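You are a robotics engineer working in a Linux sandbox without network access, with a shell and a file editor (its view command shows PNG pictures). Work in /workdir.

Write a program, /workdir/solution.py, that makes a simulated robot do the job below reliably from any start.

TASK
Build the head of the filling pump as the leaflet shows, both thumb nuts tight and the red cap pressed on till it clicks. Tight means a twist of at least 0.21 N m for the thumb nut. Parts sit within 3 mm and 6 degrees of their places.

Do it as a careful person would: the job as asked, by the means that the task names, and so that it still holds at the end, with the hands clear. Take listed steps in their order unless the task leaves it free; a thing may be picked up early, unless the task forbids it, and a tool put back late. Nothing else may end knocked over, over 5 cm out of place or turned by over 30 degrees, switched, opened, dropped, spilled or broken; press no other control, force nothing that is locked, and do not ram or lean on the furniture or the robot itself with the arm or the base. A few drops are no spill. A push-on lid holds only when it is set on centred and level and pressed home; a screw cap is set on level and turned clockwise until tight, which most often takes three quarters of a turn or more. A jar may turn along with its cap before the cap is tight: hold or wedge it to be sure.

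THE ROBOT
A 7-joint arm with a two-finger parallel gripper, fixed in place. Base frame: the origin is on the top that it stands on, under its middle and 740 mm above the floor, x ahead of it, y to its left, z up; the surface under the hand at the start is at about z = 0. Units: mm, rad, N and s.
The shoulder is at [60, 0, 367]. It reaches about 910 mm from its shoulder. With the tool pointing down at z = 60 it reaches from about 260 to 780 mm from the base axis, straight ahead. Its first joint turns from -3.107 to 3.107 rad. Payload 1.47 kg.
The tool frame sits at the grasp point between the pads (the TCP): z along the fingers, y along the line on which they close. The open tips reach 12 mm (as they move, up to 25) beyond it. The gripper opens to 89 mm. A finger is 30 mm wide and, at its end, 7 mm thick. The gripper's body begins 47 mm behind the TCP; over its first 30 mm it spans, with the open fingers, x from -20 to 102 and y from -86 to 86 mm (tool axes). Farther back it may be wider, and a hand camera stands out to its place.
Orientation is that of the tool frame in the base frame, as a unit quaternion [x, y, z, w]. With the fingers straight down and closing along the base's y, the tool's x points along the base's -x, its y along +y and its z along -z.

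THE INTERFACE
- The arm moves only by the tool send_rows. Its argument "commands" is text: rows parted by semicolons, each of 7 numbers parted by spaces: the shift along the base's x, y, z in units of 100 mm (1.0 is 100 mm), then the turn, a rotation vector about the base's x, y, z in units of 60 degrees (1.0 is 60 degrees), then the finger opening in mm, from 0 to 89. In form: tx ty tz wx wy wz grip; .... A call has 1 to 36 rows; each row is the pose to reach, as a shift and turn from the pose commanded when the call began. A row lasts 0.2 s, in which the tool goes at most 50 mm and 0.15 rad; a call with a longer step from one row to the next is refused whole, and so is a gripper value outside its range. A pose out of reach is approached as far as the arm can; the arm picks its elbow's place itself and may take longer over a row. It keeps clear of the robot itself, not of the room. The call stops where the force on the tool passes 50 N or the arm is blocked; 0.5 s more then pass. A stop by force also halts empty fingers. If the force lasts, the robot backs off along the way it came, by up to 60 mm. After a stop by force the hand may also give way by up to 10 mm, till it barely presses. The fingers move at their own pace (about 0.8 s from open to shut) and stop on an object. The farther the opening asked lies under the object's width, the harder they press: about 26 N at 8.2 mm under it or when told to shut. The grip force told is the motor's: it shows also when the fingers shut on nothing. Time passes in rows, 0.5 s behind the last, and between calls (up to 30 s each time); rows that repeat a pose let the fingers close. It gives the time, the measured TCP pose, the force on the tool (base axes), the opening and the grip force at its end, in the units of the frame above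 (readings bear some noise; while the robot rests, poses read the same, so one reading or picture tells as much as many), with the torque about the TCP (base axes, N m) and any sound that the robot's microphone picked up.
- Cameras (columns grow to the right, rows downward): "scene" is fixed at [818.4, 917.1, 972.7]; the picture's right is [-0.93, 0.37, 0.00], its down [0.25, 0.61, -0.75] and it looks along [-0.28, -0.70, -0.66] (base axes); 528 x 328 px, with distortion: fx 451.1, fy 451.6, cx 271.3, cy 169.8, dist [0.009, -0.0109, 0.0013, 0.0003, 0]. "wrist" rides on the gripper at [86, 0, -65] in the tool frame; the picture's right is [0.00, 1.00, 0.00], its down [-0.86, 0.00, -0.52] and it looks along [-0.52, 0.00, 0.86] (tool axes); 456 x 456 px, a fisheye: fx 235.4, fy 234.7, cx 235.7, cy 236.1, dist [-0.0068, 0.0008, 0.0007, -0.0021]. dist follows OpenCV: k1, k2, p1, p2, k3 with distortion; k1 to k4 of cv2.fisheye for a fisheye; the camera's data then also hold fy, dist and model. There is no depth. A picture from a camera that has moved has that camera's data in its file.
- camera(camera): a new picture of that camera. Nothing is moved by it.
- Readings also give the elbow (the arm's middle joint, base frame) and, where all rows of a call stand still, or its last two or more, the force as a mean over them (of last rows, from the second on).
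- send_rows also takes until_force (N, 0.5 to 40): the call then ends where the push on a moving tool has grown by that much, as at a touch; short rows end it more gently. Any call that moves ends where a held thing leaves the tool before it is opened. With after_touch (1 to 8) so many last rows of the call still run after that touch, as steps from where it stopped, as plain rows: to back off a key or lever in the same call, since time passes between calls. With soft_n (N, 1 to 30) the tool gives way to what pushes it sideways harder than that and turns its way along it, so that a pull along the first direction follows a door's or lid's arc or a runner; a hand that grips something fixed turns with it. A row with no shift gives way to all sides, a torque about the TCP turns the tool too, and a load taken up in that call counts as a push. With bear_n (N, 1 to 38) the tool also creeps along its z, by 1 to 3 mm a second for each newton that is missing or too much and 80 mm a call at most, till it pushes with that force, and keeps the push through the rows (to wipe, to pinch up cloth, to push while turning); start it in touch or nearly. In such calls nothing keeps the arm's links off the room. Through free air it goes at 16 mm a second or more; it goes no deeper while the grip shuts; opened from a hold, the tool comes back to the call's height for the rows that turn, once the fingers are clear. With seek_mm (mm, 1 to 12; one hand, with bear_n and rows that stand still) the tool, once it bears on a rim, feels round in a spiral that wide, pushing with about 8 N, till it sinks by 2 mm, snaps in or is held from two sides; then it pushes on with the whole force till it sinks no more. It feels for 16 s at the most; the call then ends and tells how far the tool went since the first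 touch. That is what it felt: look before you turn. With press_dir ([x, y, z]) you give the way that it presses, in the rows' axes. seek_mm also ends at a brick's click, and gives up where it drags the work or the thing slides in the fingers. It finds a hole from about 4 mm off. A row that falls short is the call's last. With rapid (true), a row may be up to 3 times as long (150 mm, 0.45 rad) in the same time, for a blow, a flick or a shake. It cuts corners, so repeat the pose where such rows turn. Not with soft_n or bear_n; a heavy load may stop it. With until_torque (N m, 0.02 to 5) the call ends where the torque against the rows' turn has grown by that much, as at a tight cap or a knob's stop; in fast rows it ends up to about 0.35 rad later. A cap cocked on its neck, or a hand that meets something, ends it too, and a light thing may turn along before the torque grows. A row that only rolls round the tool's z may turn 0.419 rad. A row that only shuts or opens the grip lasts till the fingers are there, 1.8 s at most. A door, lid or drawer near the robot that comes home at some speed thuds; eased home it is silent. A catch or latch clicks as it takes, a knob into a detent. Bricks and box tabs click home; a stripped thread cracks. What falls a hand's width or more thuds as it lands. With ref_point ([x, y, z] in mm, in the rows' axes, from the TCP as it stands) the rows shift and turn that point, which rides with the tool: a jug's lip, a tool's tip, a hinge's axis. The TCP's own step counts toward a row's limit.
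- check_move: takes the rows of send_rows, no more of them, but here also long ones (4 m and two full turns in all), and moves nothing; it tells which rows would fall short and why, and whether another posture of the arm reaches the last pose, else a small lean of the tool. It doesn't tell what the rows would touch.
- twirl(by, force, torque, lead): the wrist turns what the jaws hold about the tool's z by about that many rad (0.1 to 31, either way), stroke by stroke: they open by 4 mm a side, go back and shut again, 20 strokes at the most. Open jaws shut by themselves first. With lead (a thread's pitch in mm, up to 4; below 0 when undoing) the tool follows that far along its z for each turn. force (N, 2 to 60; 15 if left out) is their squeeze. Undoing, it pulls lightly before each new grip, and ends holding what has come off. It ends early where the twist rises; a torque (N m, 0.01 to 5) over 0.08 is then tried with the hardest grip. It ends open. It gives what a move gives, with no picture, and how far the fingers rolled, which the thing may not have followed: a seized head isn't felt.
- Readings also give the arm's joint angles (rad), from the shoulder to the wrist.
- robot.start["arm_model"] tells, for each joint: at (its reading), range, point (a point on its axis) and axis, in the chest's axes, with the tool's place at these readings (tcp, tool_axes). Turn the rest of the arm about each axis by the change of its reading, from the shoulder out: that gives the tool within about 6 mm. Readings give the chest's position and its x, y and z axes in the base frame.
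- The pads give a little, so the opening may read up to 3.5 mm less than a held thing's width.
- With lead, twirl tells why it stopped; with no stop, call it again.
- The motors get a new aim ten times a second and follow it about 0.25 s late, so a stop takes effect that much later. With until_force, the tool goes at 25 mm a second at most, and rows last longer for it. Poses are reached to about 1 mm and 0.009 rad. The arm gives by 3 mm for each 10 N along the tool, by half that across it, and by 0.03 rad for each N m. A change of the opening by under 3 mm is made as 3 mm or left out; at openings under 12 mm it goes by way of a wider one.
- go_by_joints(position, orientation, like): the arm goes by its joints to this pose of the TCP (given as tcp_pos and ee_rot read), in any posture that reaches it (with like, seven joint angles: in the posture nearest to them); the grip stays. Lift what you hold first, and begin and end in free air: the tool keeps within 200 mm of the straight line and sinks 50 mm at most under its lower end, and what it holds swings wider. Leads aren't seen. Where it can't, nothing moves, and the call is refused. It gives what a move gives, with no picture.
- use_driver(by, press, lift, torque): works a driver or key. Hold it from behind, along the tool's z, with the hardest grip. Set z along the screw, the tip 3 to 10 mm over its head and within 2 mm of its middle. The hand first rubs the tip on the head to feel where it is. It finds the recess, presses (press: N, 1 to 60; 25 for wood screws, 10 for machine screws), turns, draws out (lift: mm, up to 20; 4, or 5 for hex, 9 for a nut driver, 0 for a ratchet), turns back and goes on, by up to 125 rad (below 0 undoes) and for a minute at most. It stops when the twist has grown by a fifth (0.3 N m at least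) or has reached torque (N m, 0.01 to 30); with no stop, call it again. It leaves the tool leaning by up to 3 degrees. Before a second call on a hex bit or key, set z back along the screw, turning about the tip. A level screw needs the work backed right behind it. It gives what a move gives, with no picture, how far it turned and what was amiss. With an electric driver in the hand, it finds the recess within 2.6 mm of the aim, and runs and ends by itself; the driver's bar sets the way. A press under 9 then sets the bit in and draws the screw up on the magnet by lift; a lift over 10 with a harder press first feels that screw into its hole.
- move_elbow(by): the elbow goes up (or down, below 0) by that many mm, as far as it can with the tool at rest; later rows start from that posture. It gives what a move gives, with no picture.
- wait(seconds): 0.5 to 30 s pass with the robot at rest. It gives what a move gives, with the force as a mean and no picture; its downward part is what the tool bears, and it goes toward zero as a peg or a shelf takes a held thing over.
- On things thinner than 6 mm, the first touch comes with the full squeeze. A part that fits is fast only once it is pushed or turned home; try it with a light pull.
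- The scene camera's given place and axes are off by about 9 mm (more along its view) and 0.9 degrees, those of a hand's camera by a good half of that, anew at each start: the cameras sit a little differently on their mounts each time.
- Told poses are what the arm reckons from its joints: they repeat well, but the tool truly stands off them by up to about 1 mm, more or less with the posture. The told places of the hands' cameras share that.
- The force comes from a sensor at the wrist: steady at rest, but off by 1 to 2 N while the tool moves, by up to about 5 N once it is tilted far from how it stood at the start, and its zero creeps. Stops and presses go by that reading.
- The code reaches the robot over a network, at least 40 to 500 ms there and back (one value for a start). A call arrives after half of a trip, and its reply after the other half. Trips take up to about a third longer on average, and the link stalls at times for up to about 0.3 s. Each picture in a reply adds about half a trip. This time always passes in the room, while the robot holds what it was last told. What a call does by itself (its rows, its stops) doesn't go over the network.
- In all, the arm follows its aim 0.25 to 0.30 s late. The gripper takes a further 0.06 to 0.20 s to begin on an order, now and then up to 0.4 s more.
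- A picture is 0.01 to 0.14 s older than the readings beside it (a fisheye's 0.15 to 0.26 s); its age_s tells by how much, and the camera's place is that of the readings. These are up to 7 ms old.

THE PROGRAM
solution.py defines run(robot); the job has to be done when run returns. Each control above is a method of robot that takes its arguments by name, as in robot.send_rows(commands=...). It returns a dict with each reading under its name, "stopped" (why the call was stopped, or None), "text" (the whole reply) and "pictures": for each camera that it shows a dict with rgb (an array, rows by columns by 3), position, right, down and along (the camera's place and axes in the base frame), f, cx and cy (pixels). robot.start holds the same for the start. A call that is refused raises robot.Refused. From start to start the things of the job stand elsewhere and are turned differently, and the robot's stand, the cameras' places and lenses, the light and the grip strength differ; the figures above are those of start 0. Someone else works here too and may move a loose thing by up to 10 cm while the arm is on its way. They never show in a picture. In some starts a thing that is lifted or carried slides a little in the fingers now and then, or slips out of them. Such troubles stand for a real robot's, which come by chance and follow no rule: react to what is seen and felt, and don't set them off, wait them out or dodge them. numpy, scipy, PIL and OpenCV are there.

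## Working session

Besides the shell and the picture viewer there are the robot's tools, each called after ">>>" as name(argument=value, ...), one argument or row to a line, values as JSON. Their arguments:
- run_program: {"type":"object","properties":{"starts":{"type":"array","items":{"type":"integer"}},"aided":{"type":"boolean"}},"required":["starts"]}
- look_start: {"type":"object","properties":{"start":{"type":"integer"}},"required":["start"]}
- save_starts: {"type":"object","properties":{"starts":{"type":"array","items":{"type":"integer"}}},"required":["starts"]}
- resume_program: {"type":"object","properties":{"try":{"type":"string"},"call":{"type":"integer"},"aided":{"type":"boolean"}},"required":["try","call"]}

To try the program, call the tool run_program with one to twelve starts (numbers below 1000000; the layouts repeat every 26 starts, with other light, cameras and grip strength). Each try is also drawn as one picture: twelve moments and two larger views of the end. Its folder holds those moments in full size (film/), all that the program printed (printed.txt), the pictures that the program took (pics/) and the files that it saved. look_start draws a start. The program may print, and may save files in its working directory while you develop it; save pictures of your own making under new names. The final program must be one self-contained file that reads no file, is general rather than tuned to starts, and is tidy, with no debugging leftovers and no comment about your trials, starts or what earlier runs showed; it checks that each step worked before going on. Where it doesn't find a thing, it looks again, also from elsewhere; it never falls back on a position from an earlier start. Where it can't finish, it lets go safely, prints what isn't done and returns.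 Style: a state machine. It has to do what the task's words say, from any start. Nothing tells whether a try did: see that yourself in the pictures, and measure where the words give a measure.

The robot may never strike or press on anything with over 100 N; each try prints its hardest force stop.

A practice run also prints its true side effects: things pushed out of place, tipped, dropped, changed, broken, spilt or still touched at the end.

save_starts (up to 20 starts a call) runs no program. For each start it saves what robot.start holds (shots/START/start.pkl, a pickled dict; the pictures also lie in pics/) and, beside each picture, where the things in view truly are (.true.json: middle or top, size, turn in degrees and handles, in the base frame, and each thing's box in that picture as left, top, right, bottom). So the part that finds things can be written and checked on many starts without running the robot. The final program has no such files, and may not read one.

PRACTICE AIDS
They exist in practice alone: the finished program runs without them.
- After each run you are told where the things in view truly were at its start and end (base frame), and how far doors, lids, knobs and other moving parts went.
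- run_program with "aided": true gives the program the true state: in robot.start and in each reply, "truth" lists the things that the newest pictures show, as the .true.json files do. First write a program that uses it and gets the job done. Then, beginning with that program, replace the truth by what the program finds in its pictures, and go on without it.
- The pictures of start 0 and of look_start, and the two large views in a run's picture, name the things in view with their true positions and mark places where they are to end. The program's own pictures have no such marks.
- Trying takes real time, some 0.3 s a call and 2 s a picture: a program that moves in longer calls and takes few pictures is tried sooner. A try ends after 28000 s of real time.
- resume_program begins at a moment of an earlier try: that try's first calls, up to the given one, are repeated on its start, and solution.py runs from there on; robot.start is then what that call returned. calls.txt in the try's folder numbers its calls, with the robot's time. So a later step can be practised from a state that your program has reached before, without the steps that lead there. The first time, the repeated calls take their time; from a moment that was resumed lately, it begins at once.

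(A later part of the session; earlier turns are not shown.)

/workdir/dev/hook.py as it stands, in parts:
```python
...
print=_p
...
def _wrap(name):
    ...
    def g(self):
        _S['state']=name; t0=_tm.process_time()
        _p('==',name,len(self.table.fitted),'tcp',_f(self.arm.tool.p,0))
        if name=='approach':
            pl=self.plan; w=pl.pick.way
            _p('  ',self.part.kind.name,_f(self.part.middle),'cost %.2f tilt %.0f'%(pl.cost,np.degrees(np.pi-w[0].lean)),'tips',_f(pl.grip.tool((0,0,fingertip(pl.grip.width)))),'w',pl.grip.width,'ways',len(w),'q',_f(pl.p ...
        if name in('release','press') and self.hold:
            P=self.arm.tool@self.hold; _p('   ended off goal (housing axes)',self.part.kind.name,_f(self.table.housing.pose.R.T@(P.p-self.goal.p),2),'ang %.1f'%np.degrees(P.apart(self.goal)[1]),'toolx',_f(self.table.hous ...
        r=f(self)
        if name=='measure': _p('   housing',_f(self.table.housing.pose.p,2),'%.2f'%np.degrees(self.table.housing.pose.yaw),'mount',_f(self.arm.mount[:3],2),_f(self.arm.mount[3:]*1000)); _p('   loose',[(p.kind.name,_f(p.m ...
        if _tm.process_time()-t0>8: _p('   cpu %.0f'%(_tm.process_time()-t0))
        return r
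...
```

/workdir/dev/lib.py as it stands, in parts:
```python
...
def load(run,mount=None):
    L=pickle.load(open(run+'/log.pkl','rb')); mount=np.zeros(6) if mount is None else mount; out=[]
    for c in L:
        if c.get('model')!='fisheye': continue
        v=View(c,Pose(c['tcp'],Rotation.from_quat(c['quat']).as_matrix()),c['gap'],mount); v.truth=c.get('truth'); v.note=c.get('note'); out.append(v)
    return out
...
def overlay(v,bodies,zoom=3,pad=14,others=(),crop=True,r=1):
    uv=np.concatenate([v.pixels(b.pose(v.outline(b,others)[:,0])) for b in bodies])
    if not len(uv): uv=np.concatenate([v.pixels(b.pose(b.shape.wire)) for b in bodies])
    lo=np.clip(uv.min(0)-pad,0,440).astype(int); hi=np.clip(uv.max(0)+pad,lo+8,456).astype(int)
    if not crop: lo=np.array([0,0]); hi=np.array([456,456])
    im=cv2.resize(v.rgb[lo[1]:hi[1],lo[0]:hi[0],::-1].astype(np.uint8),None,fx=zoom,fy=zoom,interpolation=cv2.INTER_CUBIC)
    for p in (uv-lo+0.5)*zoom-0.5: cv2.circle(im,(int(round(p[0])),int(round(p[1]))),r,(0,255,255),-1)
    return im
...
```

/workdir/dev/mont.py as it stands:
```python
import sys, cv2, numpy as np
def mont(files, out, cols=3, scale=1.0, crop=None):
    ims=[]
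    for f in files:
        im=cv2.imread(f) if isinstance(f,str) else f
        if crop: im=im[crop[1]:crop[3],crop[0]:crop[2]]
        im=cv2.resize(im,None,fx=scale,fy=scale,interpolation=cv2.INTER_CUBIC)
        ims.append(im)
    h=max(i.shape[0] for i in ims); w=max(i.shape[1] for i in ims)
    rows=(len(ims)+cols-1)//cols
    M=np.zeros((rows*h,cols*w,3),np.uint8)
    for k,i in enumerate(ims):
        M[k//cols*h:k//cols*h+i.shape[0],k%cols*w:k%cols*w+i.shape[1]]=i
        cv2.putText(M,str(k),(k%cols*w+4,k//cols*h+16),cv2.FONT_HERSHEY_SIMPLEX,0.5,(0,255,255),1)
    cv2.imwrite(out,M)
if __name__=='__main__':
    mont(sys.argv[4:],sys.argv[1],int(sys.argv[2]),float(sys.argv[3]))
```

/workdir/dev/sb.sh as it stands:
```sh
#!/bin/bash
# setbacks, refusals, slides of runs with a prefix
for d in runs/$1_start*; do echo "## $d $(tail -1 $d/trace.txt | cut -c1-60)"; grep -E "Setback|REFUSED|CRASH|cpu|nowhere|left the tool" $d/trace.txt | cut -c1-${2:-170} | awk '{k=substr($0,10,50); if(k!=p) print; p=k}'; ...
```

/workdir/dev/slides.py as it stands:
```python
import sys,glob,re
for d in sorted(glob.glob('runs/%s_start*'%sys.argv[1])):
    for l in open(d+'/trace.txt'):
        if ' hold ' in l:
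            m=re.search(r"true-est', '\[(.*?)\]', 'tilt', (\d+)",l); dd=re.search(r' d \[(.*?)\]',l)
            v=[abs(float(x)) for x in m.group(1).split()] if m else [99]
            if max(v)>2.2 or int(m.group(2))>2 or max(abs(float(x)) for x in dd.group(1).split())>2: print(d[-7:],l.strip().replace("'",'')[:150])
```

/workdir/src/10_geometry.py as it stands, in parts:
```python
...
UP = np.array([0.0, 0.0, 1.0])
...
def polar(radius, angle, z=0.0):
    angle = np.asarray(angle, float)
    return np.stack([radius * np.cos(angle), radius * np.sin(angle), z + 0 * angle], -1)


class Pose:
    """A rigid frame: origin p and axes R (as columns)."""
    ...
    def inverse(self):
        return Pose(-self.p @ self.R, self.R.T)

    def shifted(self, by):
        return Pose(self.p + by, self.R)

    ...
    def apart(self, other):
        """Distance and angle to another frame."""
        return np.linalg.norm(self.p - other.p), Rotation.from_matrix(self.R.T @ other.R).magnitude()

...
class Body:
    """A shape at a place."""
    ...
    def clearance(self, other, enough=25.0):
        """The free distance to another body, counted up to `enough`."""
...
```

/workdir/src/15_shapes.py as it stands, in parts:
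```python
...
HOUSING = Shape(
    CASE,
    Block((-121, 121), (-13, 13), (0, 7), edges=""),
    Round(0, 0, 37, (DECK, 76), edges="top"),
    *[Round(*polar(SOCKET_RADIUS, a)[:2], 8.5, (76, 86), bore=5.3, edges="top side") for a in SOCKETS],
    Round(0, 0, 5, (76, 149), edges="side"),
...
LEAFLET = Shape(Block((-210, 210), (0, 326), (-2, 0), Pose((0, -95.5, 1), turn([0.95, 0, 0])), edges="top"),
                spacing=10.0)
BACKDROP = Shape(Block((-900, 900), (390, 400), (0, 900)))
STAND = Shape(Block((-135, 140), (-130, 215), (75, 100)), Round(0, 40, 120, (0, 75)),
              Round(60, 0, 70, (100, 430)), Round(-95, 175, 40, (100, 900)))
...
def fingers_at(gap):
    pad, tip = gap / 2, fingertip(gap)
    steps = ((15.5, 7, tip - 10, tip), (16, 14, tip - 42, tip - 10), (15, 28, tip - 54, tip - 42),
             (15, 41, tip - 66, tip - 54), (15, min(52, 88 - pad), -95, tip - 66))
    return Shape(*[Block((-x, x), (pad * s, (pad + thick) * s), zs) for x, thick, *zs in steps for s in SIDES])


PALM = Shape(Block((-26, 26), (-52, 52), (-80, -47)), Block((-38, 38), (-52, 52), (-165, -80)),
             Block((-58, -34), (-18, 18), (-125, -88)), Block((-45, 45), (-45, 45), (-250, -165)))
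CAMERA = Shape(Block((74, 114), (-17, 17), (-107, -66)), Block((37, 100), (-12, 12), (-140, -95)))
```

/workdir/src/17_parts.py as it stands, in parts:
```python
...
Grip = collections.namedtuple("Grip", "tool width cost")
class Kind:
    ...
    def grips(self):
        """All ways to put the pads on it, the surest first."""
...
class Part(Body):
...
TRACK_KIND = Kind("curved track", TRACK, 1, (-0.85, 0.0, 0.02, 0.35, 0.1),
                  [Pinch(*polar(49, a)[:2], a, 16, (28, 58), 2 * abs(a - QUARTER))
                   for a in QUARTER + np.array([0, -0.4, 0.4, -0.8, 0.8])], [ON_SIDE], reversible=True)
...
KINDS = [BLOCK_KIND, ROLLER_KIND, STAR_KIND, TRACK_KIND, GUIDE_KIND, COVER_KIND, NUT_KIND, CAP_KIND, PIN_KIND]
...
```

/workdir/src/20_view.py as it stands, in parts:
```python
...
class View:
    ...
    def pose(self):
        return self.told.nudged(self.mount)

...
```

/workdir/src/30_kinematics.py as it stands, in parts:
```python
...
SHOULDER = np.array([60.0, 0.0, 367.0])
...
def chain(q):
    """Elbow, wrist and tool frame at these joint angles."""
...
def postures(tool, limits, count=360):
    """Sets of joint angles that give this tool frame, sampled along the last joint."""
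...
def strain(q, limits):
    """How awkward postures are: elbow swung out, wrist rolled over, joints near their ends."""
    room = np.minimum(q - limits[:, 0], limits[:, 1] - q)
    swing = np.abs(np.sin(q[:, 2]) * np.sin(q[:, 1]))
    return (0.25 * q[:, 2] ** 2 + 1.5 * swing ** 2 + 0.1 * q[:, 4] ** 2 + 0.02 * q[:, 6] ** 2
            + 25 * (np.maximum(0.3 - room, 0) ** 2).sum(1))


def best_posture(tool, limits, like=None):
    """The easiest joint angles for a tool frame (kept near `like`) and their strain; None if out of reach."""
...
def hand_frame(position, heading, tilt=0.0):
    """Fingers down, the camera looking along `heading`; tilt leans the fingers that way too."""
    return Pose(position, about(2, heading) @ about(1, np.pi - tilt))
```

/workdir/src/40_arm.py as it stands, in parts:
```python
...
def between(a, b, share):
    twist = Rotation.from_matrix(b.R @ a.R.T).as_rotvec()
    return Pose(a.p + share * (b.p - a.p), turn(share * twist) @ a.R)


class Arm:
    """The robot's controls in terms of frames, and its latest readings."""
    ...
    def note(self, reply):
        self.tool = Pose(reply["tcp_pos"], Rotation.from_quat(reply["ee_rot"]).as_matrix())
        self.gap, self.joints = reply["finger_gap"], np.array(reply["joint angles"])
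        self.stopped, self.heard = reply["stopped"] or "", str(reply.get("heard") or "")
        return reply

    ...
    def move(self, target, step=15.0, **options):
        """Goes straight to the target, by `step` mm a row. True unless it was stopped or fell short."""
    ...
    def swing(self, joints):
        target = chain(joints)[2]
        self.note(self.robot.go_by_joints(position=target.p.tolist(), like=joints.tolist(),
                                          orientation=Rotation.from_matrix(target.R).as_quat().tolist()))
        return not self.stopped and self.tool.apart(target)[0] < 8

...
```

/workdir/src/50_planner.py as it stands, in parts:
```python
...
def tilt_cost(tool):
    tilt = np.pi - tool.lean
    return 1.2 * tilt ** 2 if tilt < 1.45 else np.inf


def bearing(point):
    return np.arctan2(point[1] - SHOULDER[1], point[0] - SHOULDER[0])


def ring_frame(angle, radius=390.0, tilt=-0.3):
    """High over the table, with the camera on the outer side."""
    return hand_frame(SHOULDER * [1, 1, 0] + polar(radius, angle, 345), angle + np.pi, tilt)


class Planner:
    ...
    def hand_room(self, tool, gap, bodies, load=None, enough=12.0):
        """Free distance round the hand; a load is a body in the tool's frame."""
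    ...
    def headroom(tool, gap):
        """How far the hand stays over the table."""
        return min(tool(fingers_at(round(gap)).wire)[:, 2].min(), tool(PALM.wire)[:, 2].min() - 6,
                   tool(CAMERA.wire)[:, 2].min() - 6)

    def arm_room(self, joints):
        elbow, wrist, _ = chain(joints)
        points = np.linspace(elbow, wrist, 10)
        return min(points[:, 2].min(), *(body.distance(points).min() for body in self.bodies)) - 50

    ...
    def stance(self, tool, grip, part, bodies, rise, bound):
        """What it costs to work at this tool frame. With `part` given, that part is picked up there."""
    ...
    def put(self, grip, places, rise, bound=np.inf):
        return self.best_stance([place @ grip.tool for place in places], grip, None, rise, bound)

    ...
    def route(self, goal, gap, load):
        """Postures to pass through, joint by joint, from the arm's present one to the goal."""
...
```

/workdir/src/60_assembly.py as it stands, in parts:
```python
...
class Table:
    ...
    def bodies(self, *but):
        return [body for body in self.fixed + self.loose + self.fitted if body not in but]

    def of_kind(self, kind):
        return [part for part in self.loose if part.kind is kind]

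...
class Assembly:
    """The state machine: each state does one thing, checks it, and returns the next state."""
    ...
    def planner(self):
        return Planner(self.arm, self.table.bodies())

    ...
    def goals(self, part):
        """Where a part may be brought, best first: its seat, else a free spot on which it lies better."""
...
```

```bash
cd /workdir && sed -n '/== approach 5/,/Setback/p' runs/013_start60/trace.txt | head -9 | cut -c1-170;  sed -n '/== approach 5/,/Setback/p' runs/013_start52/trace.txt | head -9 | cut -c1-170; grep -B7 "did not get" runs/013_start55/trace.txt | cut -c1-170; cat > dev/t16.py <<'E'
exec(open('dev/lib.py').read())
KN={k.name:k for k in KINDS}
ims=[]
for a in sys.argv[1:]:
    run,i=a.split(':'); v=load('runs/'+run)[int(i)]; v.mount=v.note['mount']; n=v.note
    P=v.tool@Pose(*n['hold']) if n['hold'] else Pose(*n['part'])
    im=overlay(v,[Part(KN[n['kind']],P)],zoom=1,crop=False,r=0)
    ims.append(im)
mont(ims,'v/a.png',3,1.05)
E
```

```text
140  262 == approach 5 tcp [421 -103 204]
140  262    roller [554.9 -34.6 11.0] cost 1.59 tilt 0 tips [-0.0 6.5 4.5] w 26 ways 2 q [-0.09 0.43 0.03 2.12 -0.02 0.59 -0.57]
143  275   pic 34
143  275    follow roller True [-0.3 0.1 0.0] b 0.80
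145  281 == grasp 5 tcp [561 -32 30]
146  281   pic 35
146  281    follow roller False [0.0 0.0 0.0] b 0.16
148  287 Setback: the roller has gone
151  291 == approach 5 tcp [493 -17 202]
145  299 == approach 5 tcp [552 -13 212]
145  299    roller [554.7 -14.5 11.0] cost 1.59 tilt 0 tips [-0.0 6.5 4.5] w 26 ways 2 q [-0.02 0.42 -0.02 2.13 0.02 0.59 0.74]
148  311   pic 36
148  311    follow roller True [-0.3 0.2 -0.0] b 0.66
150  317 == grasp 5 tcp [559 -18 30]
151  317   pic 37
151  317    follow roller False [0.0 0.0 0.0] b 0.21
153  323 Setback: the roller has gone
156  326 == approach 5 tcp [553 -13 213]
268  549 == choose 10 tcp [312 349 211]
268  549    cpu 30
268  549 == approach 10 tcp [312 349 211]
268  549    thumb nut [204.3 -141.4 8.0] cost 1.86 tilt 10 tips [-0.0 6.3 6.6] w 28.5 ways 2 q [-1.06 -0.35 0.35 3.04 0.22 0.62 3.00]
272  590   pic 59
272  590    follow thumb nut True [1.0 1.9 0.0] b 0.54
274  595    send_rows until=6 [204.2 -138.0 79.1] F [-0.8 0.1 0.6] T [-0.020 -0.140 -0.020] gap 40.5 0.0   SHORT 
276  599 Setback: the hand did not get to the part: 
--
317  855 == choose 11 tcp [189 -201 203]
317  855    cpu 26
317  855 == approach 11 tcp [189 -201 203]
317  855    thumb nut [204.2 -139.9 8.0] cost 1.87 tilt 10 tips [-0.0 6.3 6.6] w 28.5 ways 2 q [-1.05 -0.35 0.36 3.04 0.23 0.62 3.00]
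320  892   pic 67
320  892    follow thumb nut True [0.9 0.5 0.0] b 0.55
322  896    send_rows until=6 [203.3 -137.7 76.8] F [-1.0 0.3 0.8] T [-0.050 -0.160 -0.010] gap 40.5 0.2   SHORT 
324  900 Setback: the hand did not get to the part: 
```

```bash
cd /workdir && python dev/t16.py 013_start60:35 013_start52:37 013_start54:11 013_start54:12 013_start54:13 013_start52:42; sed -n '/== insert 0/,/Setback/p' runs/013_start54/trace.txt | cut -c1-150 | tail -9; tail -22 runs/013_start52/trace.txt | head -12 | cut -c1-150; python - <<'E'
import pickle
L=pickle.load(open('runs/013_start54/log.pkl','rb'))
for i in (10,11,12,13): print(L[i]['tcp'],[t for t in L[i]['truth'] if t['name']=='roller pin' and t['centre'][2]>30])
E
```

```text
 67  124    send_rows until=6 soft_=2 [337.3 -52.9 130.2] F [0.1 0.2 0.6] T [-0.030 -0.060 0.010] gap 9.9 27.6 stopped in row 7:    
 68  126    send_rows until=6 soft_=2 [337.3 -53.0 130.2] F [-0.2 0.2 0.7] T [-0.030 -0.050 0.010] gap 9.9 28.0 stopped in row 3:    
 73  131    send_rows until=6 soft_=2 [341.9 -57.5 130.3] F [-1.4 0.4 0.2] T [-0.040 -0.070 0.010] gap 9.7 28.3 stopped in row 6:    
 74  132    send_rows until=6 soft_=2 [341.8 -57.5 130.3] F [-1.2 0.5 0.5] T [-0.050 -0.070 0.000] gap 9.7 28.0 stopped in row 3:    
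 79  138    send_rows until=6 soft_=2 [336.7 -52.2 130.9] F [-0.1 -1.1 0.2] T [0.050 -0.020 0.010] gap 9.9 27.9 stopped in row 6:    
 80  139    send_rows until=6 soft_=2 [336.7 -52.4 130.9] F [-0.3 -0.7 0.4] T [0.060 -0.010 0.010] gap 9.9 27.7 stopped in row 4:    
 85  145    send_rows until=6 soft_=2 [343.3 -58.9 132.6] F [-1.1 0.3 -0.2] T [-0.020 -0.080 -0.010] gap 9.9 28.2 stopped in row 5:    
 86  146    send_rows until=6 soft_=2 [343.3 -58.9 132.7] F [-1.1 0.2 0.3] T [-0.010 -0.090 0.000] gap 9.9 28.2 stopped in row 3:    
 87  147 Setback: the roller pin does not go in
167  354    roller [554.7 -14.8 11.0] cost 1.59 tilt 0 tips [-0.0 6.5 4.5] w 26 ways 2 q [-0.02 0.42 -0.02 2.13 0.01 0.59 0.74]
170  366   pic 42
170  366    follow roller True [0.2 0.2 0.0] b 0.62
172  372 == grasp 5 tcp [559 -19 29]
173  372   pic 43
173  372    follow roller True [-0.8 0.5 -0.0] b 0.22
177  378 == carry 5 tcp [558 -19 125]
178  378   pic 44
178  378    hold roller d [10.73 0.07 -9.63] [0.0 34.9 0.0] b 0.33 ('true-est', '[-8.4 1.2 9.3]', 'tilt', 0)
178  378 Setback: nowhere to put the roller
178  378 == recover 5 tcp [558 -19 125]
178  378 == carry 5 tcp [558 -19 125]
[489.1, 20.2, 49.0] []
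[488.9, 20.3, 143.6] [{'name': 'roller pin', 'centre': [489.0, 20.0, 121.0], 'size': [10.0, 10.0, 44.0], 'yaw': -131.0, 'tilt': 1, 'foot_top_z': [99.0, 143.0]}]
[340.1, -54.7, 143.1] [{'name': 'roller pin', 'centre': [339.0, -54.0, 120.0], 'size': [10.0, 10.0, 44.0], 'yaw': 0.0, 'tilt': 0, 'foot_top_z': [98.0, 142.0]}]
[343.1, -59.1, 135.6] [{'name': 'roller pin', 'centre': [342.0, -58.0, 103.0], 'size': [10.0, 10.0, 44.0], 'yaw': -10.0, 'tilt': 11, 'foot_top_z': [80.0, 126.0]}]
```

View /workdir/v/a.png

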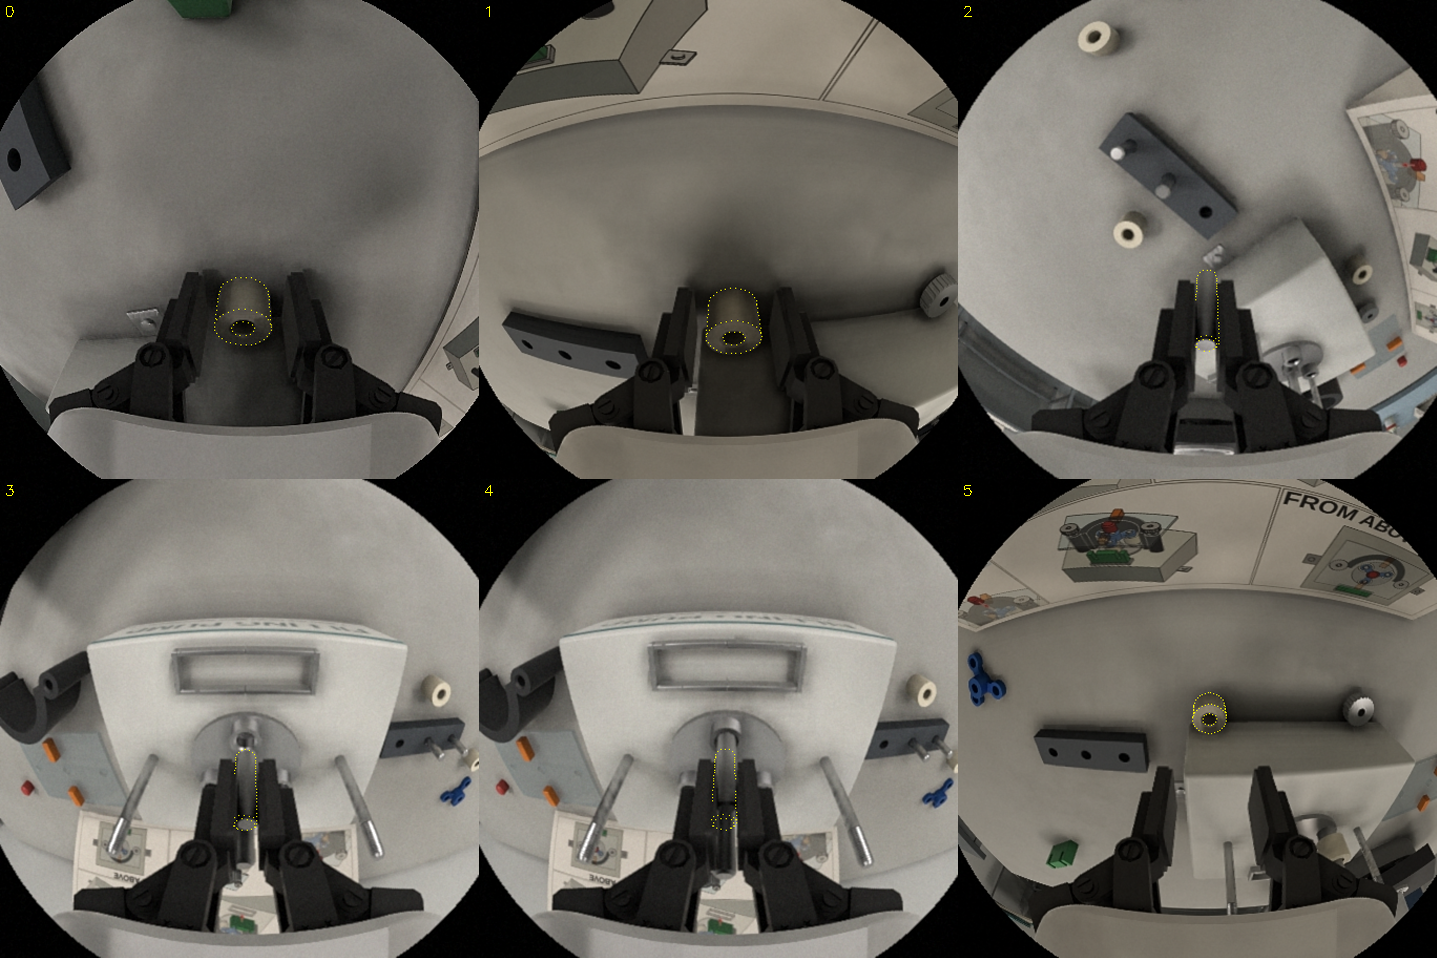

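```bash
cd /workdir
cat >> dev/lib.py <<'E'
KN={k.name:k for k in KINDS}
class _Rb:
    class Refused(Exception): pass
    start=pickle.load(open('shots/0/start.pkl','rb'))
def restore(v,joints=None):
    n=v.note; a=Assembly(_Rb); t=a.table; a.arm.mount[:]=n['mount']; v.mount=a.arm.mount
    t.housing=Body(HOUSING,Pose(*n['housing'])); t.fixed=[Body(STAND),t.housing,Body(BACKDROP,t.housing.pose)]+[Body(LEAFLET,Pose(*p)) for p in n['fixed'][3:]]
    t.loose=[Part(KN[k],Pose(*p)) for k,p in n['loose']]; t.fitted=[Part(KN[k],Pose(*p)) for k,p in n['fitted']]
    a.arm.tool=v.tool; a.arm.gap=40; a.arm.joints=best_posture(v.tool,a.arm.limits)[0] if joints is None else np.array(joints)
    if n['kind']: a.part=Part(KN[n['kind']],Pose(*n['part']))
    a.hold=n['hold'] and Pose(*n['hold'])
    return a
E
cat > dev/t17.py <<'E'
exec(open('dev/lib.py').read())
for s in (57,67):
    v=load(f'runs/013_start{s}')[-1]; a=restore(v)
    part=a.table.of_kind(TRACK_KIND)[0]
    print(part.pose.p,np.degrees(part.pose.yaw),'clear',[round(part.clearance(b,60),1) for b in a.table.fixed], len(TRACK_KIND.grips))
    pl=a.planner(); bodies=a.table.bodies(part); why=collections.Counter()
    for g in TRACK_KIND.grips[::7]:
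        for al in TRACK_KIND.alike[:1]:
            T=part.pose@al@g.tool
            if tilt_cost(T)>9: continue
            q,e=best_posture(T,pl.arm.limits)
            r='head' if pl.headroom(T,16)<1.2 else 'ik' if q is None else 'room' if pl.hand_room(T,28,bodies)<1.5 else 'arm' if pl.arm_room(q)<0 else 'way' if not pl.stance(T,g,part,bodies,95,99) else 'ok'
            why[r]+=1
            if r=='ok' and why[r]<4: print(T.p,np.degrees(np.pi-T.lean),q,e)
    print(why)
E
time python dev/t17.py
```

```text
Traceback (most recent call last):
  File "/workdir/dev/t17.py", line 4, in <module>
    part=a.table.of_kind(TRACK_KIND)[0]
         ~~~~~~~~~~~~~~~~~~~~~~~~~~~^^^
IndexError: list index out of range

real	0m2.490s
user	0m1.918s
sys	0m0.753s
```

View /workdir/runs/013_start67/film.png

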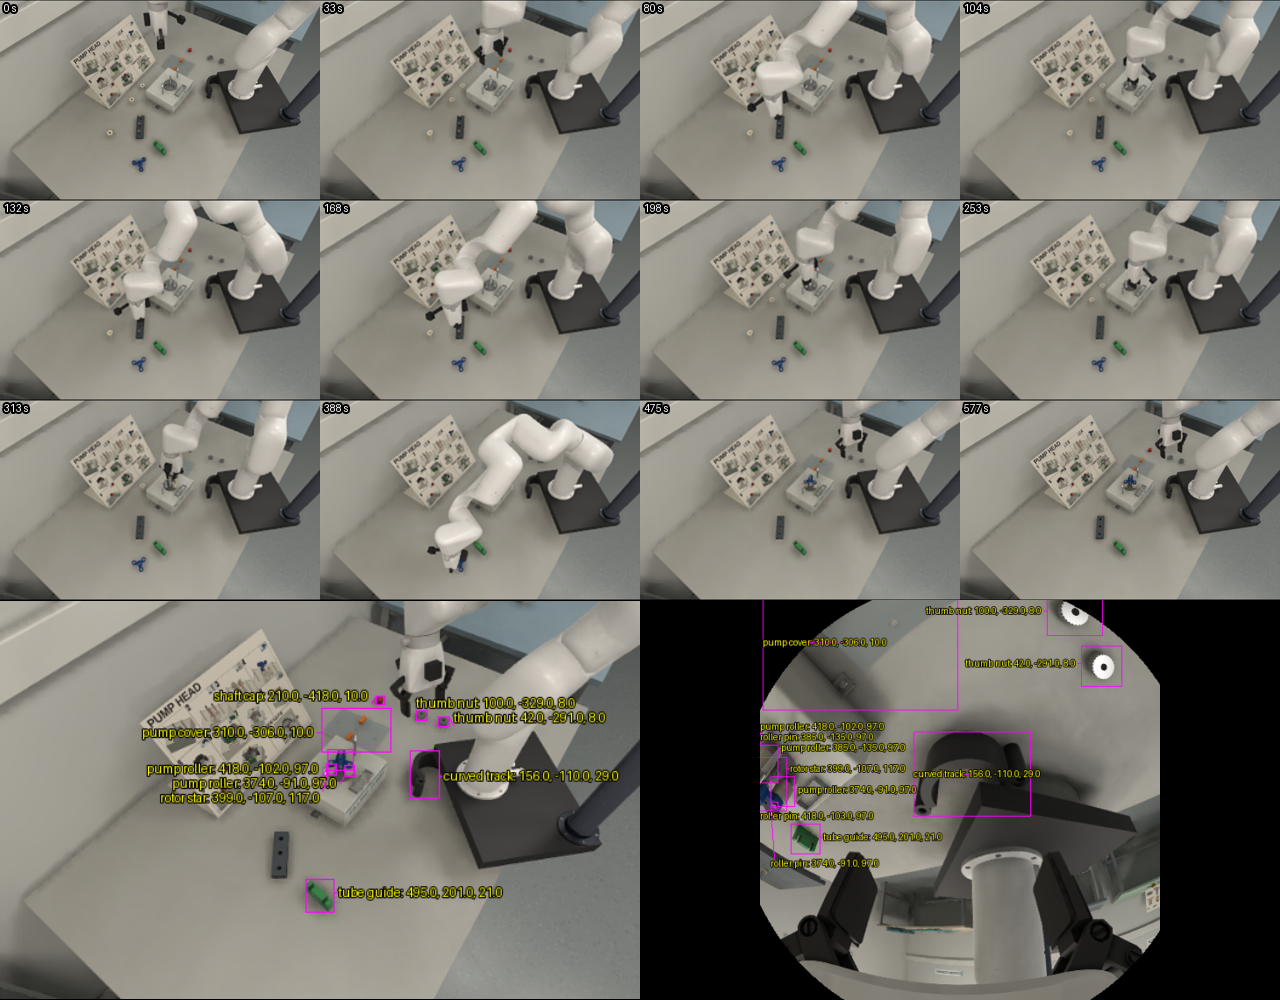

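```bash
cd /workdir && sed -i "s|v=load(f'runs/013_start{s}')\[-1\]; a=restore(v)|v=[v for v in load(f'runs/013_start{s}') if v.note['state']=='verify'][-1]; a=restore(v)|" dev/t17.py && time python dev/t17.py
```

```text
[ 200.98 -118.13    0.  ] -169.67566548135616 clear [np.float64(17.0), np.float64(26.5), 60, 60] 5840
Counter({'way': 416, 'room': 240, 'head': 128, 'arm': 3})
[138.71 -92.11   0.  ] -140.8914833255147 clear [np.float64(17.0), 60, 60, 60] 5840
Counter({'room': 579, 'head': 128, 'way': 80})
real	6m55.329s
user	6m54.536s
sys	0m0.818s
```

```bash
cd /workdir && cat > dev/t18.py <<'E'
exec(open('dev/lib.py').read())
for s,q,w in ((53,[-2.24,-0.32,0.64,3.04,0.50,0.41,0.01],28.5),(58,[1.12,-0.03,0.22,2.74,0.17,0.59,0.38],70),(72,[0.58,0.18,-0.04,2.47,-0.34,0.53,-1.23],70)):
    V=load(f'runs/013_start{s}'); V=[v for v in V if v.note['state']=='carry']; k=V[-1].note['kind']; n=len(V[-1].note['fitted'])
    v=[v for v in V if len(v.note['fitted'])==n][0]; a=restore(v,q); a.arm.gap=w
    grip=Grip(a.hold.inverse(),w,0)
    places,rise,_=next(a.goals(a.part)); put=a.planner().put(grip,places,rise)
    print(s,k,'cost',put.cost,put.joints)
    for j in a.planner().route(put.joints,w,Body(a.part.shape,a.hold)): T=chain(j)[2]; print('   ',j,T.p,'tilt %.0f'%np.degrees(np.pi-T.lean),'cam',T((86,0,-65)))
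E
time python dev/t18.py; grep -n "go_by_joints" runs/013_start53/calls.txt | sed -n '30,50p' | tr '\n' ';'; ls runs/013_start53
```

```text
53 thumb nut cost 0.27149093132481295 [-0.5  -0.27 -0.01  2.69  0.    0.72  0.03]
    [-1.37 -0.29  0.32  2.87  0.25  0.56  0.02] [ 199.95 -255.59  165.62] tilt 2 cam [ 220.75 -339.35  230.21]
    [-0.5  -0.27 -0.01  2.69  0.    0.72  0.03] [ 350.86 -159.97  208.9 ] tilt 0 cam [ 424.97 -203.69  273.84]
58 tube guide cost 0.5003219744425087 [ 1.11 -0.36 -0.31  2.74  2.75 -0.67  1.11]
    [ 1.12 -0.14  0.04  2.74  1.03  0.17  0.62] [247.21 356.21 200.59] tilt 27 cam [321.89 292.21 244.72]
    [ 1.12 -0.25 -0.14  2.74  1.89 -0.25  0.87] [355.62 222.31 233.25] tilt 34 cam [310.19 125.76 248.6 ]
    [ 1.11 -0.36 -0.31  2.74  2.75 -0.67  1.11] [241.41  99.97 213.1 ] tilt 10 cam [145.49 100.65 262.29]
72 tube guide cost 0.4221894557807712 [ 0.65 -0.34 -0.27  2.69  2.88 -0.63  0.59]
    [ 0.6   0.01 -0.12  2.54  0.73  0.14 -0.62] [494.23 200.62 224.11] tilt 28 cam [541.6  208.81 320.6 ]
    [ 0.63 -0.17 -0.19  2.61  1.81 -0.25 -0.02] [474.76  55.94 256.04] tilt 38 cam [445.32 -32.96 309.43]
    [ 0.65 -0.34 -0.27  2.69  2.88 -0.63  0.59] [277.28  48.62 219.  ] tilt 10 cam [181.07  47.81 267.63]
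159:159 289.5 s go_by_joints;160:160 291.6 s go_by_joints;170:170 306.3 s go_by_joints;171:171 308.1 s go_by_joints;184:184 329.5 s go_by_joints;185:185 331.3 s go_by_joints;195:195 347.2 s go_by_joints;196:196 349.0 s go_by_joints;209:209 369.7 s go_by_joints;210:210 371.4 s go_by_joints;220:220 386.1 s go_by_joints;221:221 388.7 s go_by_joints;234:234 424.7 s go_by_joints;244:244 439.7 s go_by_joints;245:245 443.8 s go_by_joints;258:258 465.5 s go_by_joints;259:259 466.5 s go_by_joints;262:262 469.0 s go_by_joints;272:272 483.5 s go_by_joints;273:273 487.1 s go_by_joints;287:287 522.6 s go_by_joints;calls.txt
film
film.png
log.pkl
pics
printed.txt
solution.py
trace.txt
real	0m7.884s
user	0m7.007s
sys	0m0.990s
```

```bash
cd /workdir && cat > dev/probe1.py <<'E'
def run(robot):
    import pickle,builtins
    arm=Arm(robot); out=[]; txt=[]
    seed=int(abs(arm.tool.p[0])*10); rng=np.random.default_rng(seed)
    def go(q):
        try:
            arm.swing(np.array(q)); return True
        except robot.Refused as e:
            return False
    def home(b=0): return best_posture(ring_frame(b,330,0),arm.limits)[0]
    go(home(bearing(arm.tool.p)))
    def rows(t):
        a=arm.tool; n=int(a.apart(t)[0]/5)+1
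        rs=[[*(between(a,t,(i+1)/n).p-a.p)/100,0,0,0,40] for i in range(n)]
        c="; ".join(" ".join(f"{v:.5f}" for v in row) for row in rs)
        txt.append('CHECK '+robot.check_move(commands=c)['text'][:600])
        r=arm.note(robot.send_rows(commands=c,until_force=6)); txt.append(r['text'][:700])
    if abs(arm.tool.p[0]-349)<25 and abs(arm.tool.p[1]-160)<25:
        for q in ([-2.24,-0.32,0.64,3.04,0.50,0.41,0.01],[-1.06,-0.35,0.35,3.04,0.22,0.62,3.00]):
            go(home(-0.8)); go(home(-1.4)); txt.append('go %s %s'%(go(q),arm.joints))
            top=arm.tool; rows(top.shifted(-75*UP)); rows(top)
            txt.append('next %s %s'%(go([-1.37,-0.29,0.32,2.87,0.25,0.56,0.02]),arm.joints))
            arm.move(arm.tool.shifted(100*UP))
    for i in range(130):
        b=rng.uniform(-1.5,1.5); r=rng.uniform(110,400); z=rng.uniform(200,280)
        T=hand_frame(SHOULDER*[1,1,0]+polar(r,b,z),rng.uniform(0,2*np.pi),rng.uniform(-0.9,0.9))
        Q=postures(T,arm.limits)
        if not len(Q): continue
        e=strain(Q,arm.limits); q=Q[np.argmin(e+rng.normal(0,0.4,len(e)))] if i%2 else Q[np.argmin(e)]
        h=home(b); go(h); q0=arm.joints.copy()
        ok=go(q); out.append((q0,q,ok,arm.joints.copy(),arm.stopped))
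        if ok: out.append((arm.joints.copy(),h,go(h),arm.joints.copy(),arm.stopped))
    pickle.dump(out,open('probe.pkl','wb')); open('probe.txt','w').write('\n'.join(txt))
    builtins.print(len(out),sum(o[2] for o in out))
E
cat dev/build.py; python dev/build.py dev dev/probe1.py
```

```text
import glob,sys,re
s='\n\n'.join(open(f).read() for f in sorted(glob.glob('src/*.py')))
s=s.replace('Rotation\n\n\n\n','Rotation\n\n')
if 'dev' in sys.argv:
    body=s[s.index('    # The states'):]
    states=[n for n in re.findall(r'    def (\w+)\(self\):',body)]
    s+='\n_STATES=%r\n'%states+open('dev/hook.py').read()
    for a in sys.argv[2:]: s+=open(a).read()
open('solution.py','w').write(s)
compile(s,'solution.py','exec'); print(len(s.splitlines()),'lines')
1532 lines
```

>>> run_program(
  starts=[53,56,57],
)

```text
start 53: the program ran to its end; ended at 918 s after 369 calls; force stops 0; side effects: none; picture: runs/014_start53/film.png
truly, at the start (base frame, mm): roller pin middle [525.0, 98.0, 26.0], turned -165.0 degrees; pump roller middle [691.0, 171.0, 11.0], turned 49.0 degrees; roller pin middle [486.0, 87.0, 26.0], turned -165.0 degrees; pump roller middle [674.0, 19.0, 11.0], turned -67.0 degrees; roller pin middle [448.0, 77.0, 26.0], turned -165.0 degrees; pump roller middle [762.0, 38.0, 11.0], turned -67.0 degrees; rotor star middle [827.0, 84.0, 9.0], turned -151.0 degrees; curved track middle [164.0, -284.0, 29.0], turned -131.0 degrees; tube guide middle [552.0, -89.0, 21.0], turned 62.0 degrees; pump cover middle [266.0, -349.0, 10.0], turned -134.0 degrees; thumb nut middle [168.0, -98.0, 8.0], turned 136.0 degrees; thumb nut middle [16.0, -230.0, 8.0], turned 39.0 degrees; shaft cap middle [74.0, -420.0, 10.0], turned -114.0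 degrees; pin block middle [486.0, 87.0, 8.0], turned -165.0 degrees
truly, at the end (base frame, mm): roller pin middle [525.0, 98.0, 26.0], turned -165.0 degrees; pump roller middle [691.0, 171.0, 11.0], turned 49.0 degrees; roller pin middle [486.0, 87.0, 26.0], turned -165.0 degrees; pump roller middle [674.0, 19.0, 11.0], turned -67.0 degrees; roller pin middle [448.0, 77.0, 26.0], turned -165.0 degrees; pump roller middle [762.0, 38.0, 11.0], turned -67.0 degrees; rotor star middle [827.0, 84.0, 9.0], turned -151.0 degrees; curved track middle [164.0, -284.0, 29.0], turned -131.0 degrees; tube guide middle [552.0, -89.0, 21.0], turned 62.0 degrees; pump cover middle [266.0, -349.0, 10.0], turned -134.0 degrees; thumb nut middle [168.0, -98.0, 8.0], turned 136.0 degrees; thumb nut middle [16.0, -230.0, 8.0], turned 39.0 degrees; shaft cap middle [74.0, -420.0, 10.0], turned -114.0 degrees
238 216

start 56: the program ran to its end; ended at 947 s after 368 calls; force stops 0; side effects: none; picture: runs/014_start56/film.png
truly, at the start (base frame, mm): roller pin middle [612.0, 278.0, 26.0], turned -124.0 degrees; pump roller middle [534.0, 382.0, 11.0], turned 103.0 degrees; roller pin middle [590.0, 244.0, 26.0], turned -124.0 degrees; pump roller middle [523.0, -89.0, 11.0], turned -48.0 degrees; roller pin middle [568.0, 211.0, 26.0], turned -124.0 degrees; pump roller middle [518.0, 161.0, 11.0], turned -37.0 degrees; rotor star middle [722.0, 150.0, 9.0], turned -76.0 degrees; curved track middle [188.0, -398.0, 29.0], turned -37.0 degrees; tube guide middle [387.0, 161.0, 21.0], turned 162.0 degrees; pump cover middle [341.0, -107.0, 10.0], turned -42.0 degrees; thumb nut middle [253.0, -328.0, 8.0], turned -151.0 degrees; thumb nut middle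 [458.0, -172.0, 8.0], turned 124.0 degrees; shaft cap middle [269.0, -204.0, 10.0], turned 91.0 degrees; pin block middle [590.0, 244.0, 8.0], turned -124.0 degrees
truly, at the end (base frame, mm): roller pin middle [612.0, 278.0, 26.0], turned -124.0 degrees; pump roller middle [534.0, 382.0, 11.0], turned 103.0 degrees; roller pin middle [590.0, 244.0, 26.0], turned -124.0 degrees; pump roller middle [523.0, -89.0, 11.0], turned -48.0 degrees; roller pin middle [568.0, 211.0, 26.0], turned -124.0 degrees; pump roller middle [518.0, 161.0, 11.0], turned -37.0 degrees; rotor star middle [722.0, 150.0, 9.0], turned -76.0 degrees; curved track middle [188.0, -398.0, 29.0], turned -37.0 degrees; tube guide middle [387.0, 161.0, 21.0], turned 162.0 degrees; pump cover middle [341.0, -107.0, 10.0], turned -42.0 degrees; thumb nut middle [253.0, -328.0, 8.0], turned -151.0 degrees; thumb nut middle [458.0, -172.0, 8.0], turned 124.0 degrees; shaft cap middle [269.0, -204.0, 10.0], turned 91.0 degrees; pin block middle [590.0, 244.0, 8.0], turned -124.0 degrees
237 214

start 57: the program ran to its end; ended at 1019 s after 392 calls; force stops 0; side effects: none; picture: runs/014_start57/film.png
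truly, at the start (base frame, mm): roller pin middle [611.0, 46.0, 26.0], turned -118.0 degrees; pump roller middle [316.0, -5.0, 11.0], turned 150.0 degrees; roller pin middle [592.0, 11.0, 26.0], turned -118.0 degrees; pump roller middle [424.0, 107.0, 11.0], turned -42.0 degrees; roller pin middle [573.0, -24.0, 26.0], turned -118.0 degrees; pump roller middle [526.0, 53.0, 11.0], turned 33.0 degrees; rotor star middle [759.0, 329.0, 9.0], turned 92.0 degrees; curved track middle [206.0, -141.0, 29.0], turned -171.0 degrees; tube guide middle [709.0, 187.0, 21.0], turned -26.0 degrees; pump cover middle [328.0, -290.0, 10.0], turned -152.0 degrees; thumb nut middle [23.0, -241.0, 8.0], turned -176.0 degrees; thumb nut middle [424.0, -461.0, 8.0], turned -150.0 degrees; shaft cap middle [137.0, -311.0, 10.0], turned 158.0 degrees; pin block middle [592.0, 11.0, 8.0], turned -118.0 degrees
truly, at the end (base frame, mm): roller pin middle [611.0, 46.0, 26.0], turned -118.0 degrees; pump roller middle [316.0, -5.0, 11.0], turned 150.0 degrees; roller pin middle [592.0, 11.0, 26.0], turned -118.0 degrees; pump roller middle [424.0, 107.0, 11.0], turned -42.0 degrees; roller pin middle [573.0, -24.0, 26.0], turned -118.0 degrees; pump roller middle [526.0, 53.0, 11.0], turned 33.0 degrees; rotor star middle [759.0, 329.0, 9.0], turned 92.0 degrees; curved track middle [206.0, -141.0, 29.0], turned -171.0 degrees; tube guide middle [709.0, 187.0, 21.0], turned -26.0 degrees; pump cover middle [328.0, -290.0, 10.0], turned -152.0 degrees; thumb nut middle [23.0, -241.0, 8.0], turned -176.0 degrees; thumb nut middle [424.0, -461.0, 8.0], turned -150.0 degrees; shaft cap middle [137.0, -311.0, 10.0], turned 158.0 degrees
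243 226
```

```bash
cd /workdir && cut -c1-420 runs/014_start53/probe.txt | grep -vE "^(time_s|ee_rot|ft_force|torque|finger|elbow|chest)" | head -40; cat > dev/t19.py <<'E'
exec(open('dev/lib.py').read())
D=sum([pickle.load(open(f,'rb')) for f in glob.glob('runs/014_*/probe.pkl')],[])
def desc(q):
    e,w,T=chain(q); pts=np.concatenate([T(PALM.wire),T(CAMERA.wire),T(fingers_at(88).wire)])
    col=np.hypot(pts[:,0]-60,pts[:,1]).min()
    return 'q %s r %.0f tilt %.0f col %.0f wr %.0f'%(np.round(q,2),np.hypot(T.p[0]-60,T.p[1]),np.degrees(np.pi-T.lean),col,np.hypot(w[0]-60,w[1]))
n=0
for q0,q,ok,q1,st in D:
    if not ok: n+=1; print('REF',desc(q) if abs(q[1]+0.0)>0 else '', '| from',np.round(q0,1) if abs(q0[4])>0.1 else '')
print(n,len(D),'off',sum(ok and np.abs(q-q1).max()>0.4 for q0,q,ok,q1,st in D))
E
python dev/t19.py | cut -c1-150 | tail -64
```

```text
REF q [-1.21 -0.8  -0.    3.01 -0.    0.95 -0.08] r 218 tilt 1 col 162 wr 148 | from 
REF q [-0.98 -1.03  0.02  3.    0.06  1.04 -0.28] r 230 tilt 8 col 146 wr 121 | from 
REF q [ 1.32 -1.24 -0.8   3.16  2.81 -0.41 -0.59] r 211 tilt 50 col 18 wr 117 | from 
REF q [-0.9  -1.2   0.07  3.14  2.76 -0.73  0.81] r 171 tilt 34 col 7 wr 93 | from 
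REF q [-0.82 -0.39  0.1   2.78 -2.55 -1.05 -2.34] r 178 tilt 29 col 74 wr 227 | from 
REF q [-1.03 -0.9   0.09  2.99  0.46  0.99 -1.49] r 247 tilt 19 col 150 wr 140 | from 
REF q [-0.65 -1.1  -0.59  2.89 -0.39  1.52 -2.54] r 154 tilt 14 col 59 wr 154 | from 
REF q [-1.02 -0.92 -0.    2.87  0.11  1.54  0.3 ] r 136 tilt 21 col 101 wr 146 | from 
REF q [-1.06 -0.69 -0.62  2.77 -0.05  1.47 -2.51] r 154 tilt 34 col 104 wr 213 | from 
REF q [-1.09 -0.26  0.11  2.88 -2.65 -0.89  0.48] r 133 tilt 27 col 40 wr 212 | from 
REF q [-2.41 -0.33 -0.05  2.93 -2.71 -0.96  0.48] r 115 tilt 30 col 18 wr 197 | from 
REF q [-1.02 -1.06  0.04  3.03  0.07  1.22  0.59] r 181 tilt 3 col 124 wr 116 | from 
REF q [ 1.76 -0.2   0.87  3.06  2.59 -0.79  2.77] r 146 tilt 41 col 38 wr 163 | from 
REF q [ 0.53 -0.6   0.32  3.14  2.68 -1.19 -0.57] r 140 tilt 47 col 4 wr 137 | from 
REF q [-0.19 -0.87  0.24  3.   -2.78 -0.93 -1.03] r 111 tilt 8 col 11 wr 145 | from 
REF q [-1.91 -0.81  0.25  2.89 -2.73 -0.85 -0.74] r 166 tilt 15 col 27 wr 165 | from 
REF q [-2.17 -0.64  0.55  2.9  -2.77 -0.84  1.23] r 121 tilt 2 col 34 wr 190 | from 
REF q [-0.46 -1.2   0.71  2.95  1.03  1.27 -1.4 ] r 272 tilt 21 col 140 wr 149 | from 
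REF q [-0.43 -1.06  0.03  2.93 -0.08  1.51  2.75] r 138 tilt 15 col 61 wr 121 | from 
REF q [ 1.06 -0.61 -0.79  3.11 -2.44 -0.46 -2.05] r 222 tilt 41 col 35 wr 147 | from 
REF q [-1.29 -0.99  0.04  2.92  0.04  1.22 -2.58] r 207 tilt 0 col 115 wr 132 | from 
REF q [-0.43 -0.62 -0.58  2.72  2.77 -1.02  0.48] r 150 tilt 2 col 37 wr 225 | from 
REF q [ 0.37 -0.9  -0.48  2.91 -0.26  1.47 -2.78] r 132 tilt 23 col 52 wr 162 | from 
REF q [-1.07 -0.44  0.65  2.69 -2.7  -1.06  0.28] r 152 tilt 13 col 80 wr 250 | from 
REF q [-0.32 -0.37  0.84  2.79 -2.73 -0.93 -0.09] r 115 tilt 16 col 63 wr 236 | from 
REF q [ 0.33 -0.98 -0.06  2.99  2.77 -0.79  0.76] r 165 tilt 24 col 16 wr 129 | from 
REF q [ 2.27 -0.46  0.18  2.93  2.74 -1.12 -0.59] r 112 tilt 35 col 7 wr 190 | from 
REF q [ 1.8  -0.34 -0.41  2.85  2.59 -1.1   2.78] r 134 tilt 31 col 41 wr 218 | from 
REF q [-1.33 -1.07  0.13  2.98 -2.78 -1.12 -1.13] r 111 tilt 15 col 3 wr 118 | from 
REF q [-0.97 -0.86  0.61  2.84 -2.56 -0.95 -0.38] r 169 tilt 10 col 61 wr 184 | from 
REF q [ 0.75 -0.89 -0.15  2.89  2.62 -0.82  0.91] r 200 tilt 26 col 48 wr 152 | from 
REF q [-1.48 -0.68  0.4   2.91 -2.47 -0.93 -1.8 ] r 176 tilt 16 col 62 wr 182 | from 
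REF q [ 0.78 -0.53  0.05  2.94  2.76 -0.94  2.31] r 117 tilt 21 col 18 wr 183 | from 
REF q [-0.89 -1.06 -0.25  2.98  2.77 -0.88 -2.77] r 150 tilt 21 col 15 wr 124 | from 
REF q [-2.45 -0.71 -0.22  3.06 -2.78 -0.97 -2.14] r 115 tilt 27 col 19 wr 148 | from 
REF q [ 0.11 -0.36  0.26  2.92  2.76 -0.91 -0.64] r 119 tilt 28 col 22 wr 199 | from 
REF q [ 1.84 -1.09  0.38  3.15  2.78 -0.94 -1.59] r 148 tilt 37 col 10 wr 110 | from 
REF q [-1.08 -0.13 -0.01  2.91 -2.11 -0.71 -2.58] r 242 tilt 35 col 121 wr 208 | from 
REF q [-0.6  -1.42 -0.31  3.01 -0.4   1.64 -0.83] r 138 tilt 7 col 51 wr 81 | from 
REF q [-0.48 -0.93  0.84  2.96 -2.67 -0.28  0.35] r 258 tilt 45 col 71 wr 174 | from 
REF q [-1.56 -0.51 -0.5   3.01 -2.67 -0.78  0.98] r 157 tilt 33 col 50 wr 173 | from 
REF q [-0.53 -0.31 -0.83  3.09 -2.56 -0.71  0.55] r 162 tilt 40 col 44 wr 155 | from 
REF q [ 2.45 -0.29 -0.01  2.85  2.71 -1.13  2.75] r 115 tilt 36 col 23 wr 219 | from 
REF q [-1.01 -0.66  1.15  3.07  2.66 -0.46  2.05] r 212 tilt 46 col 48 wr 161 | from 
REF q [-0.85 -0.29 -0.47  3.03 -2.62 -0.76  0.57] r 140 tilt 33 col 36 wr 171 | from 
REF q [-0.56 -0.91 -0.15  2.96  2.76 -0.79 -2.46] r 163 tilt 20 col 34 wr 142 | from 
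REF q [ 1.2  -1.35 -0.25  3.   -0.21  1.59 -2.77] r 129 tilt 6 col 22 wr 85 | from 
REF q [-0.83 -0.42  0.19  2.79 -2.75 -0.91 -2.27] r 150 tilt 14 col 60 wr 224 | from 
REF q [-1.   -0.8   0.15  2.96  0.49  1.05  1.27] r 236 tilt 18 col 142 wr 156 | from 
REF q [ 2.09 -0.66 -0.48  2.82  2.76 -0.97 -1.17] r 136 tilt 2 col 47 wr 200 | from 
REF q [-2.25 -0.26 -0.09  2.9  -2.45 -1.06 -2.65] r 175 tilt 42 col 61 wr 208 | from 
REF q [ 0.61 -0.72  0.23  2.91 -2.7  -0.74 -0.84] r 175 tilt 16 col 35 wr 172 | from 
REF q [ 0.32 -0.61  1.03  2.67  0.61  1.01  2.59] r 300 tilt 5 col 192 wr 258 | from 
REF q [-0.74 -0.81 -0.23  2.98 -2.74 -1.12  1.13] r 125 tilt 31 col 23 wr 153 | from 
REF q [-2.11 -0.63  0.07  2.9  -2.66 -0.92  1.28] r 154 tilt 19 col 60 wr 182 | from 
REF q [-1.12 -0.91  0.75  2.97  0.59  1.05  1.85] r 220 tilt 4 col 153 wr 168 | from 
REF q [-1.07 -0.21 -0.19  2.89 -2.68 -1.06 -2.77] r 123 tilt 40 col 24 wr 214 | from 
REF q [-0.08 -0.59 -0.03  2.9  -2.72 -1.06  0.89] r 129 tilt 24 col 26 wr 186 | from 
REF q [-1.91 -0.82 -0.3   3.1  -2.7  -0.68  1.63] r 168 tilt 30 col 9 wr 135 | from 
REF q [-0.63 -0.69  0.22  2.91 -2.85 -0.9   1.73] r 118 tilt 5 col 42 wr 175 | from 
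REF q [-0.67 -0.55  0.5   2.81 -2.76 -0.88  0.94] r 145 tilt 2 col 57 wr 213 | from 
REF q [ 0.97 -0.7  -0.19  2.98  2.77 -0.79 -1.86] r 128 tilt 9 col 31 wr 163 | from 
62 718 off 0
```

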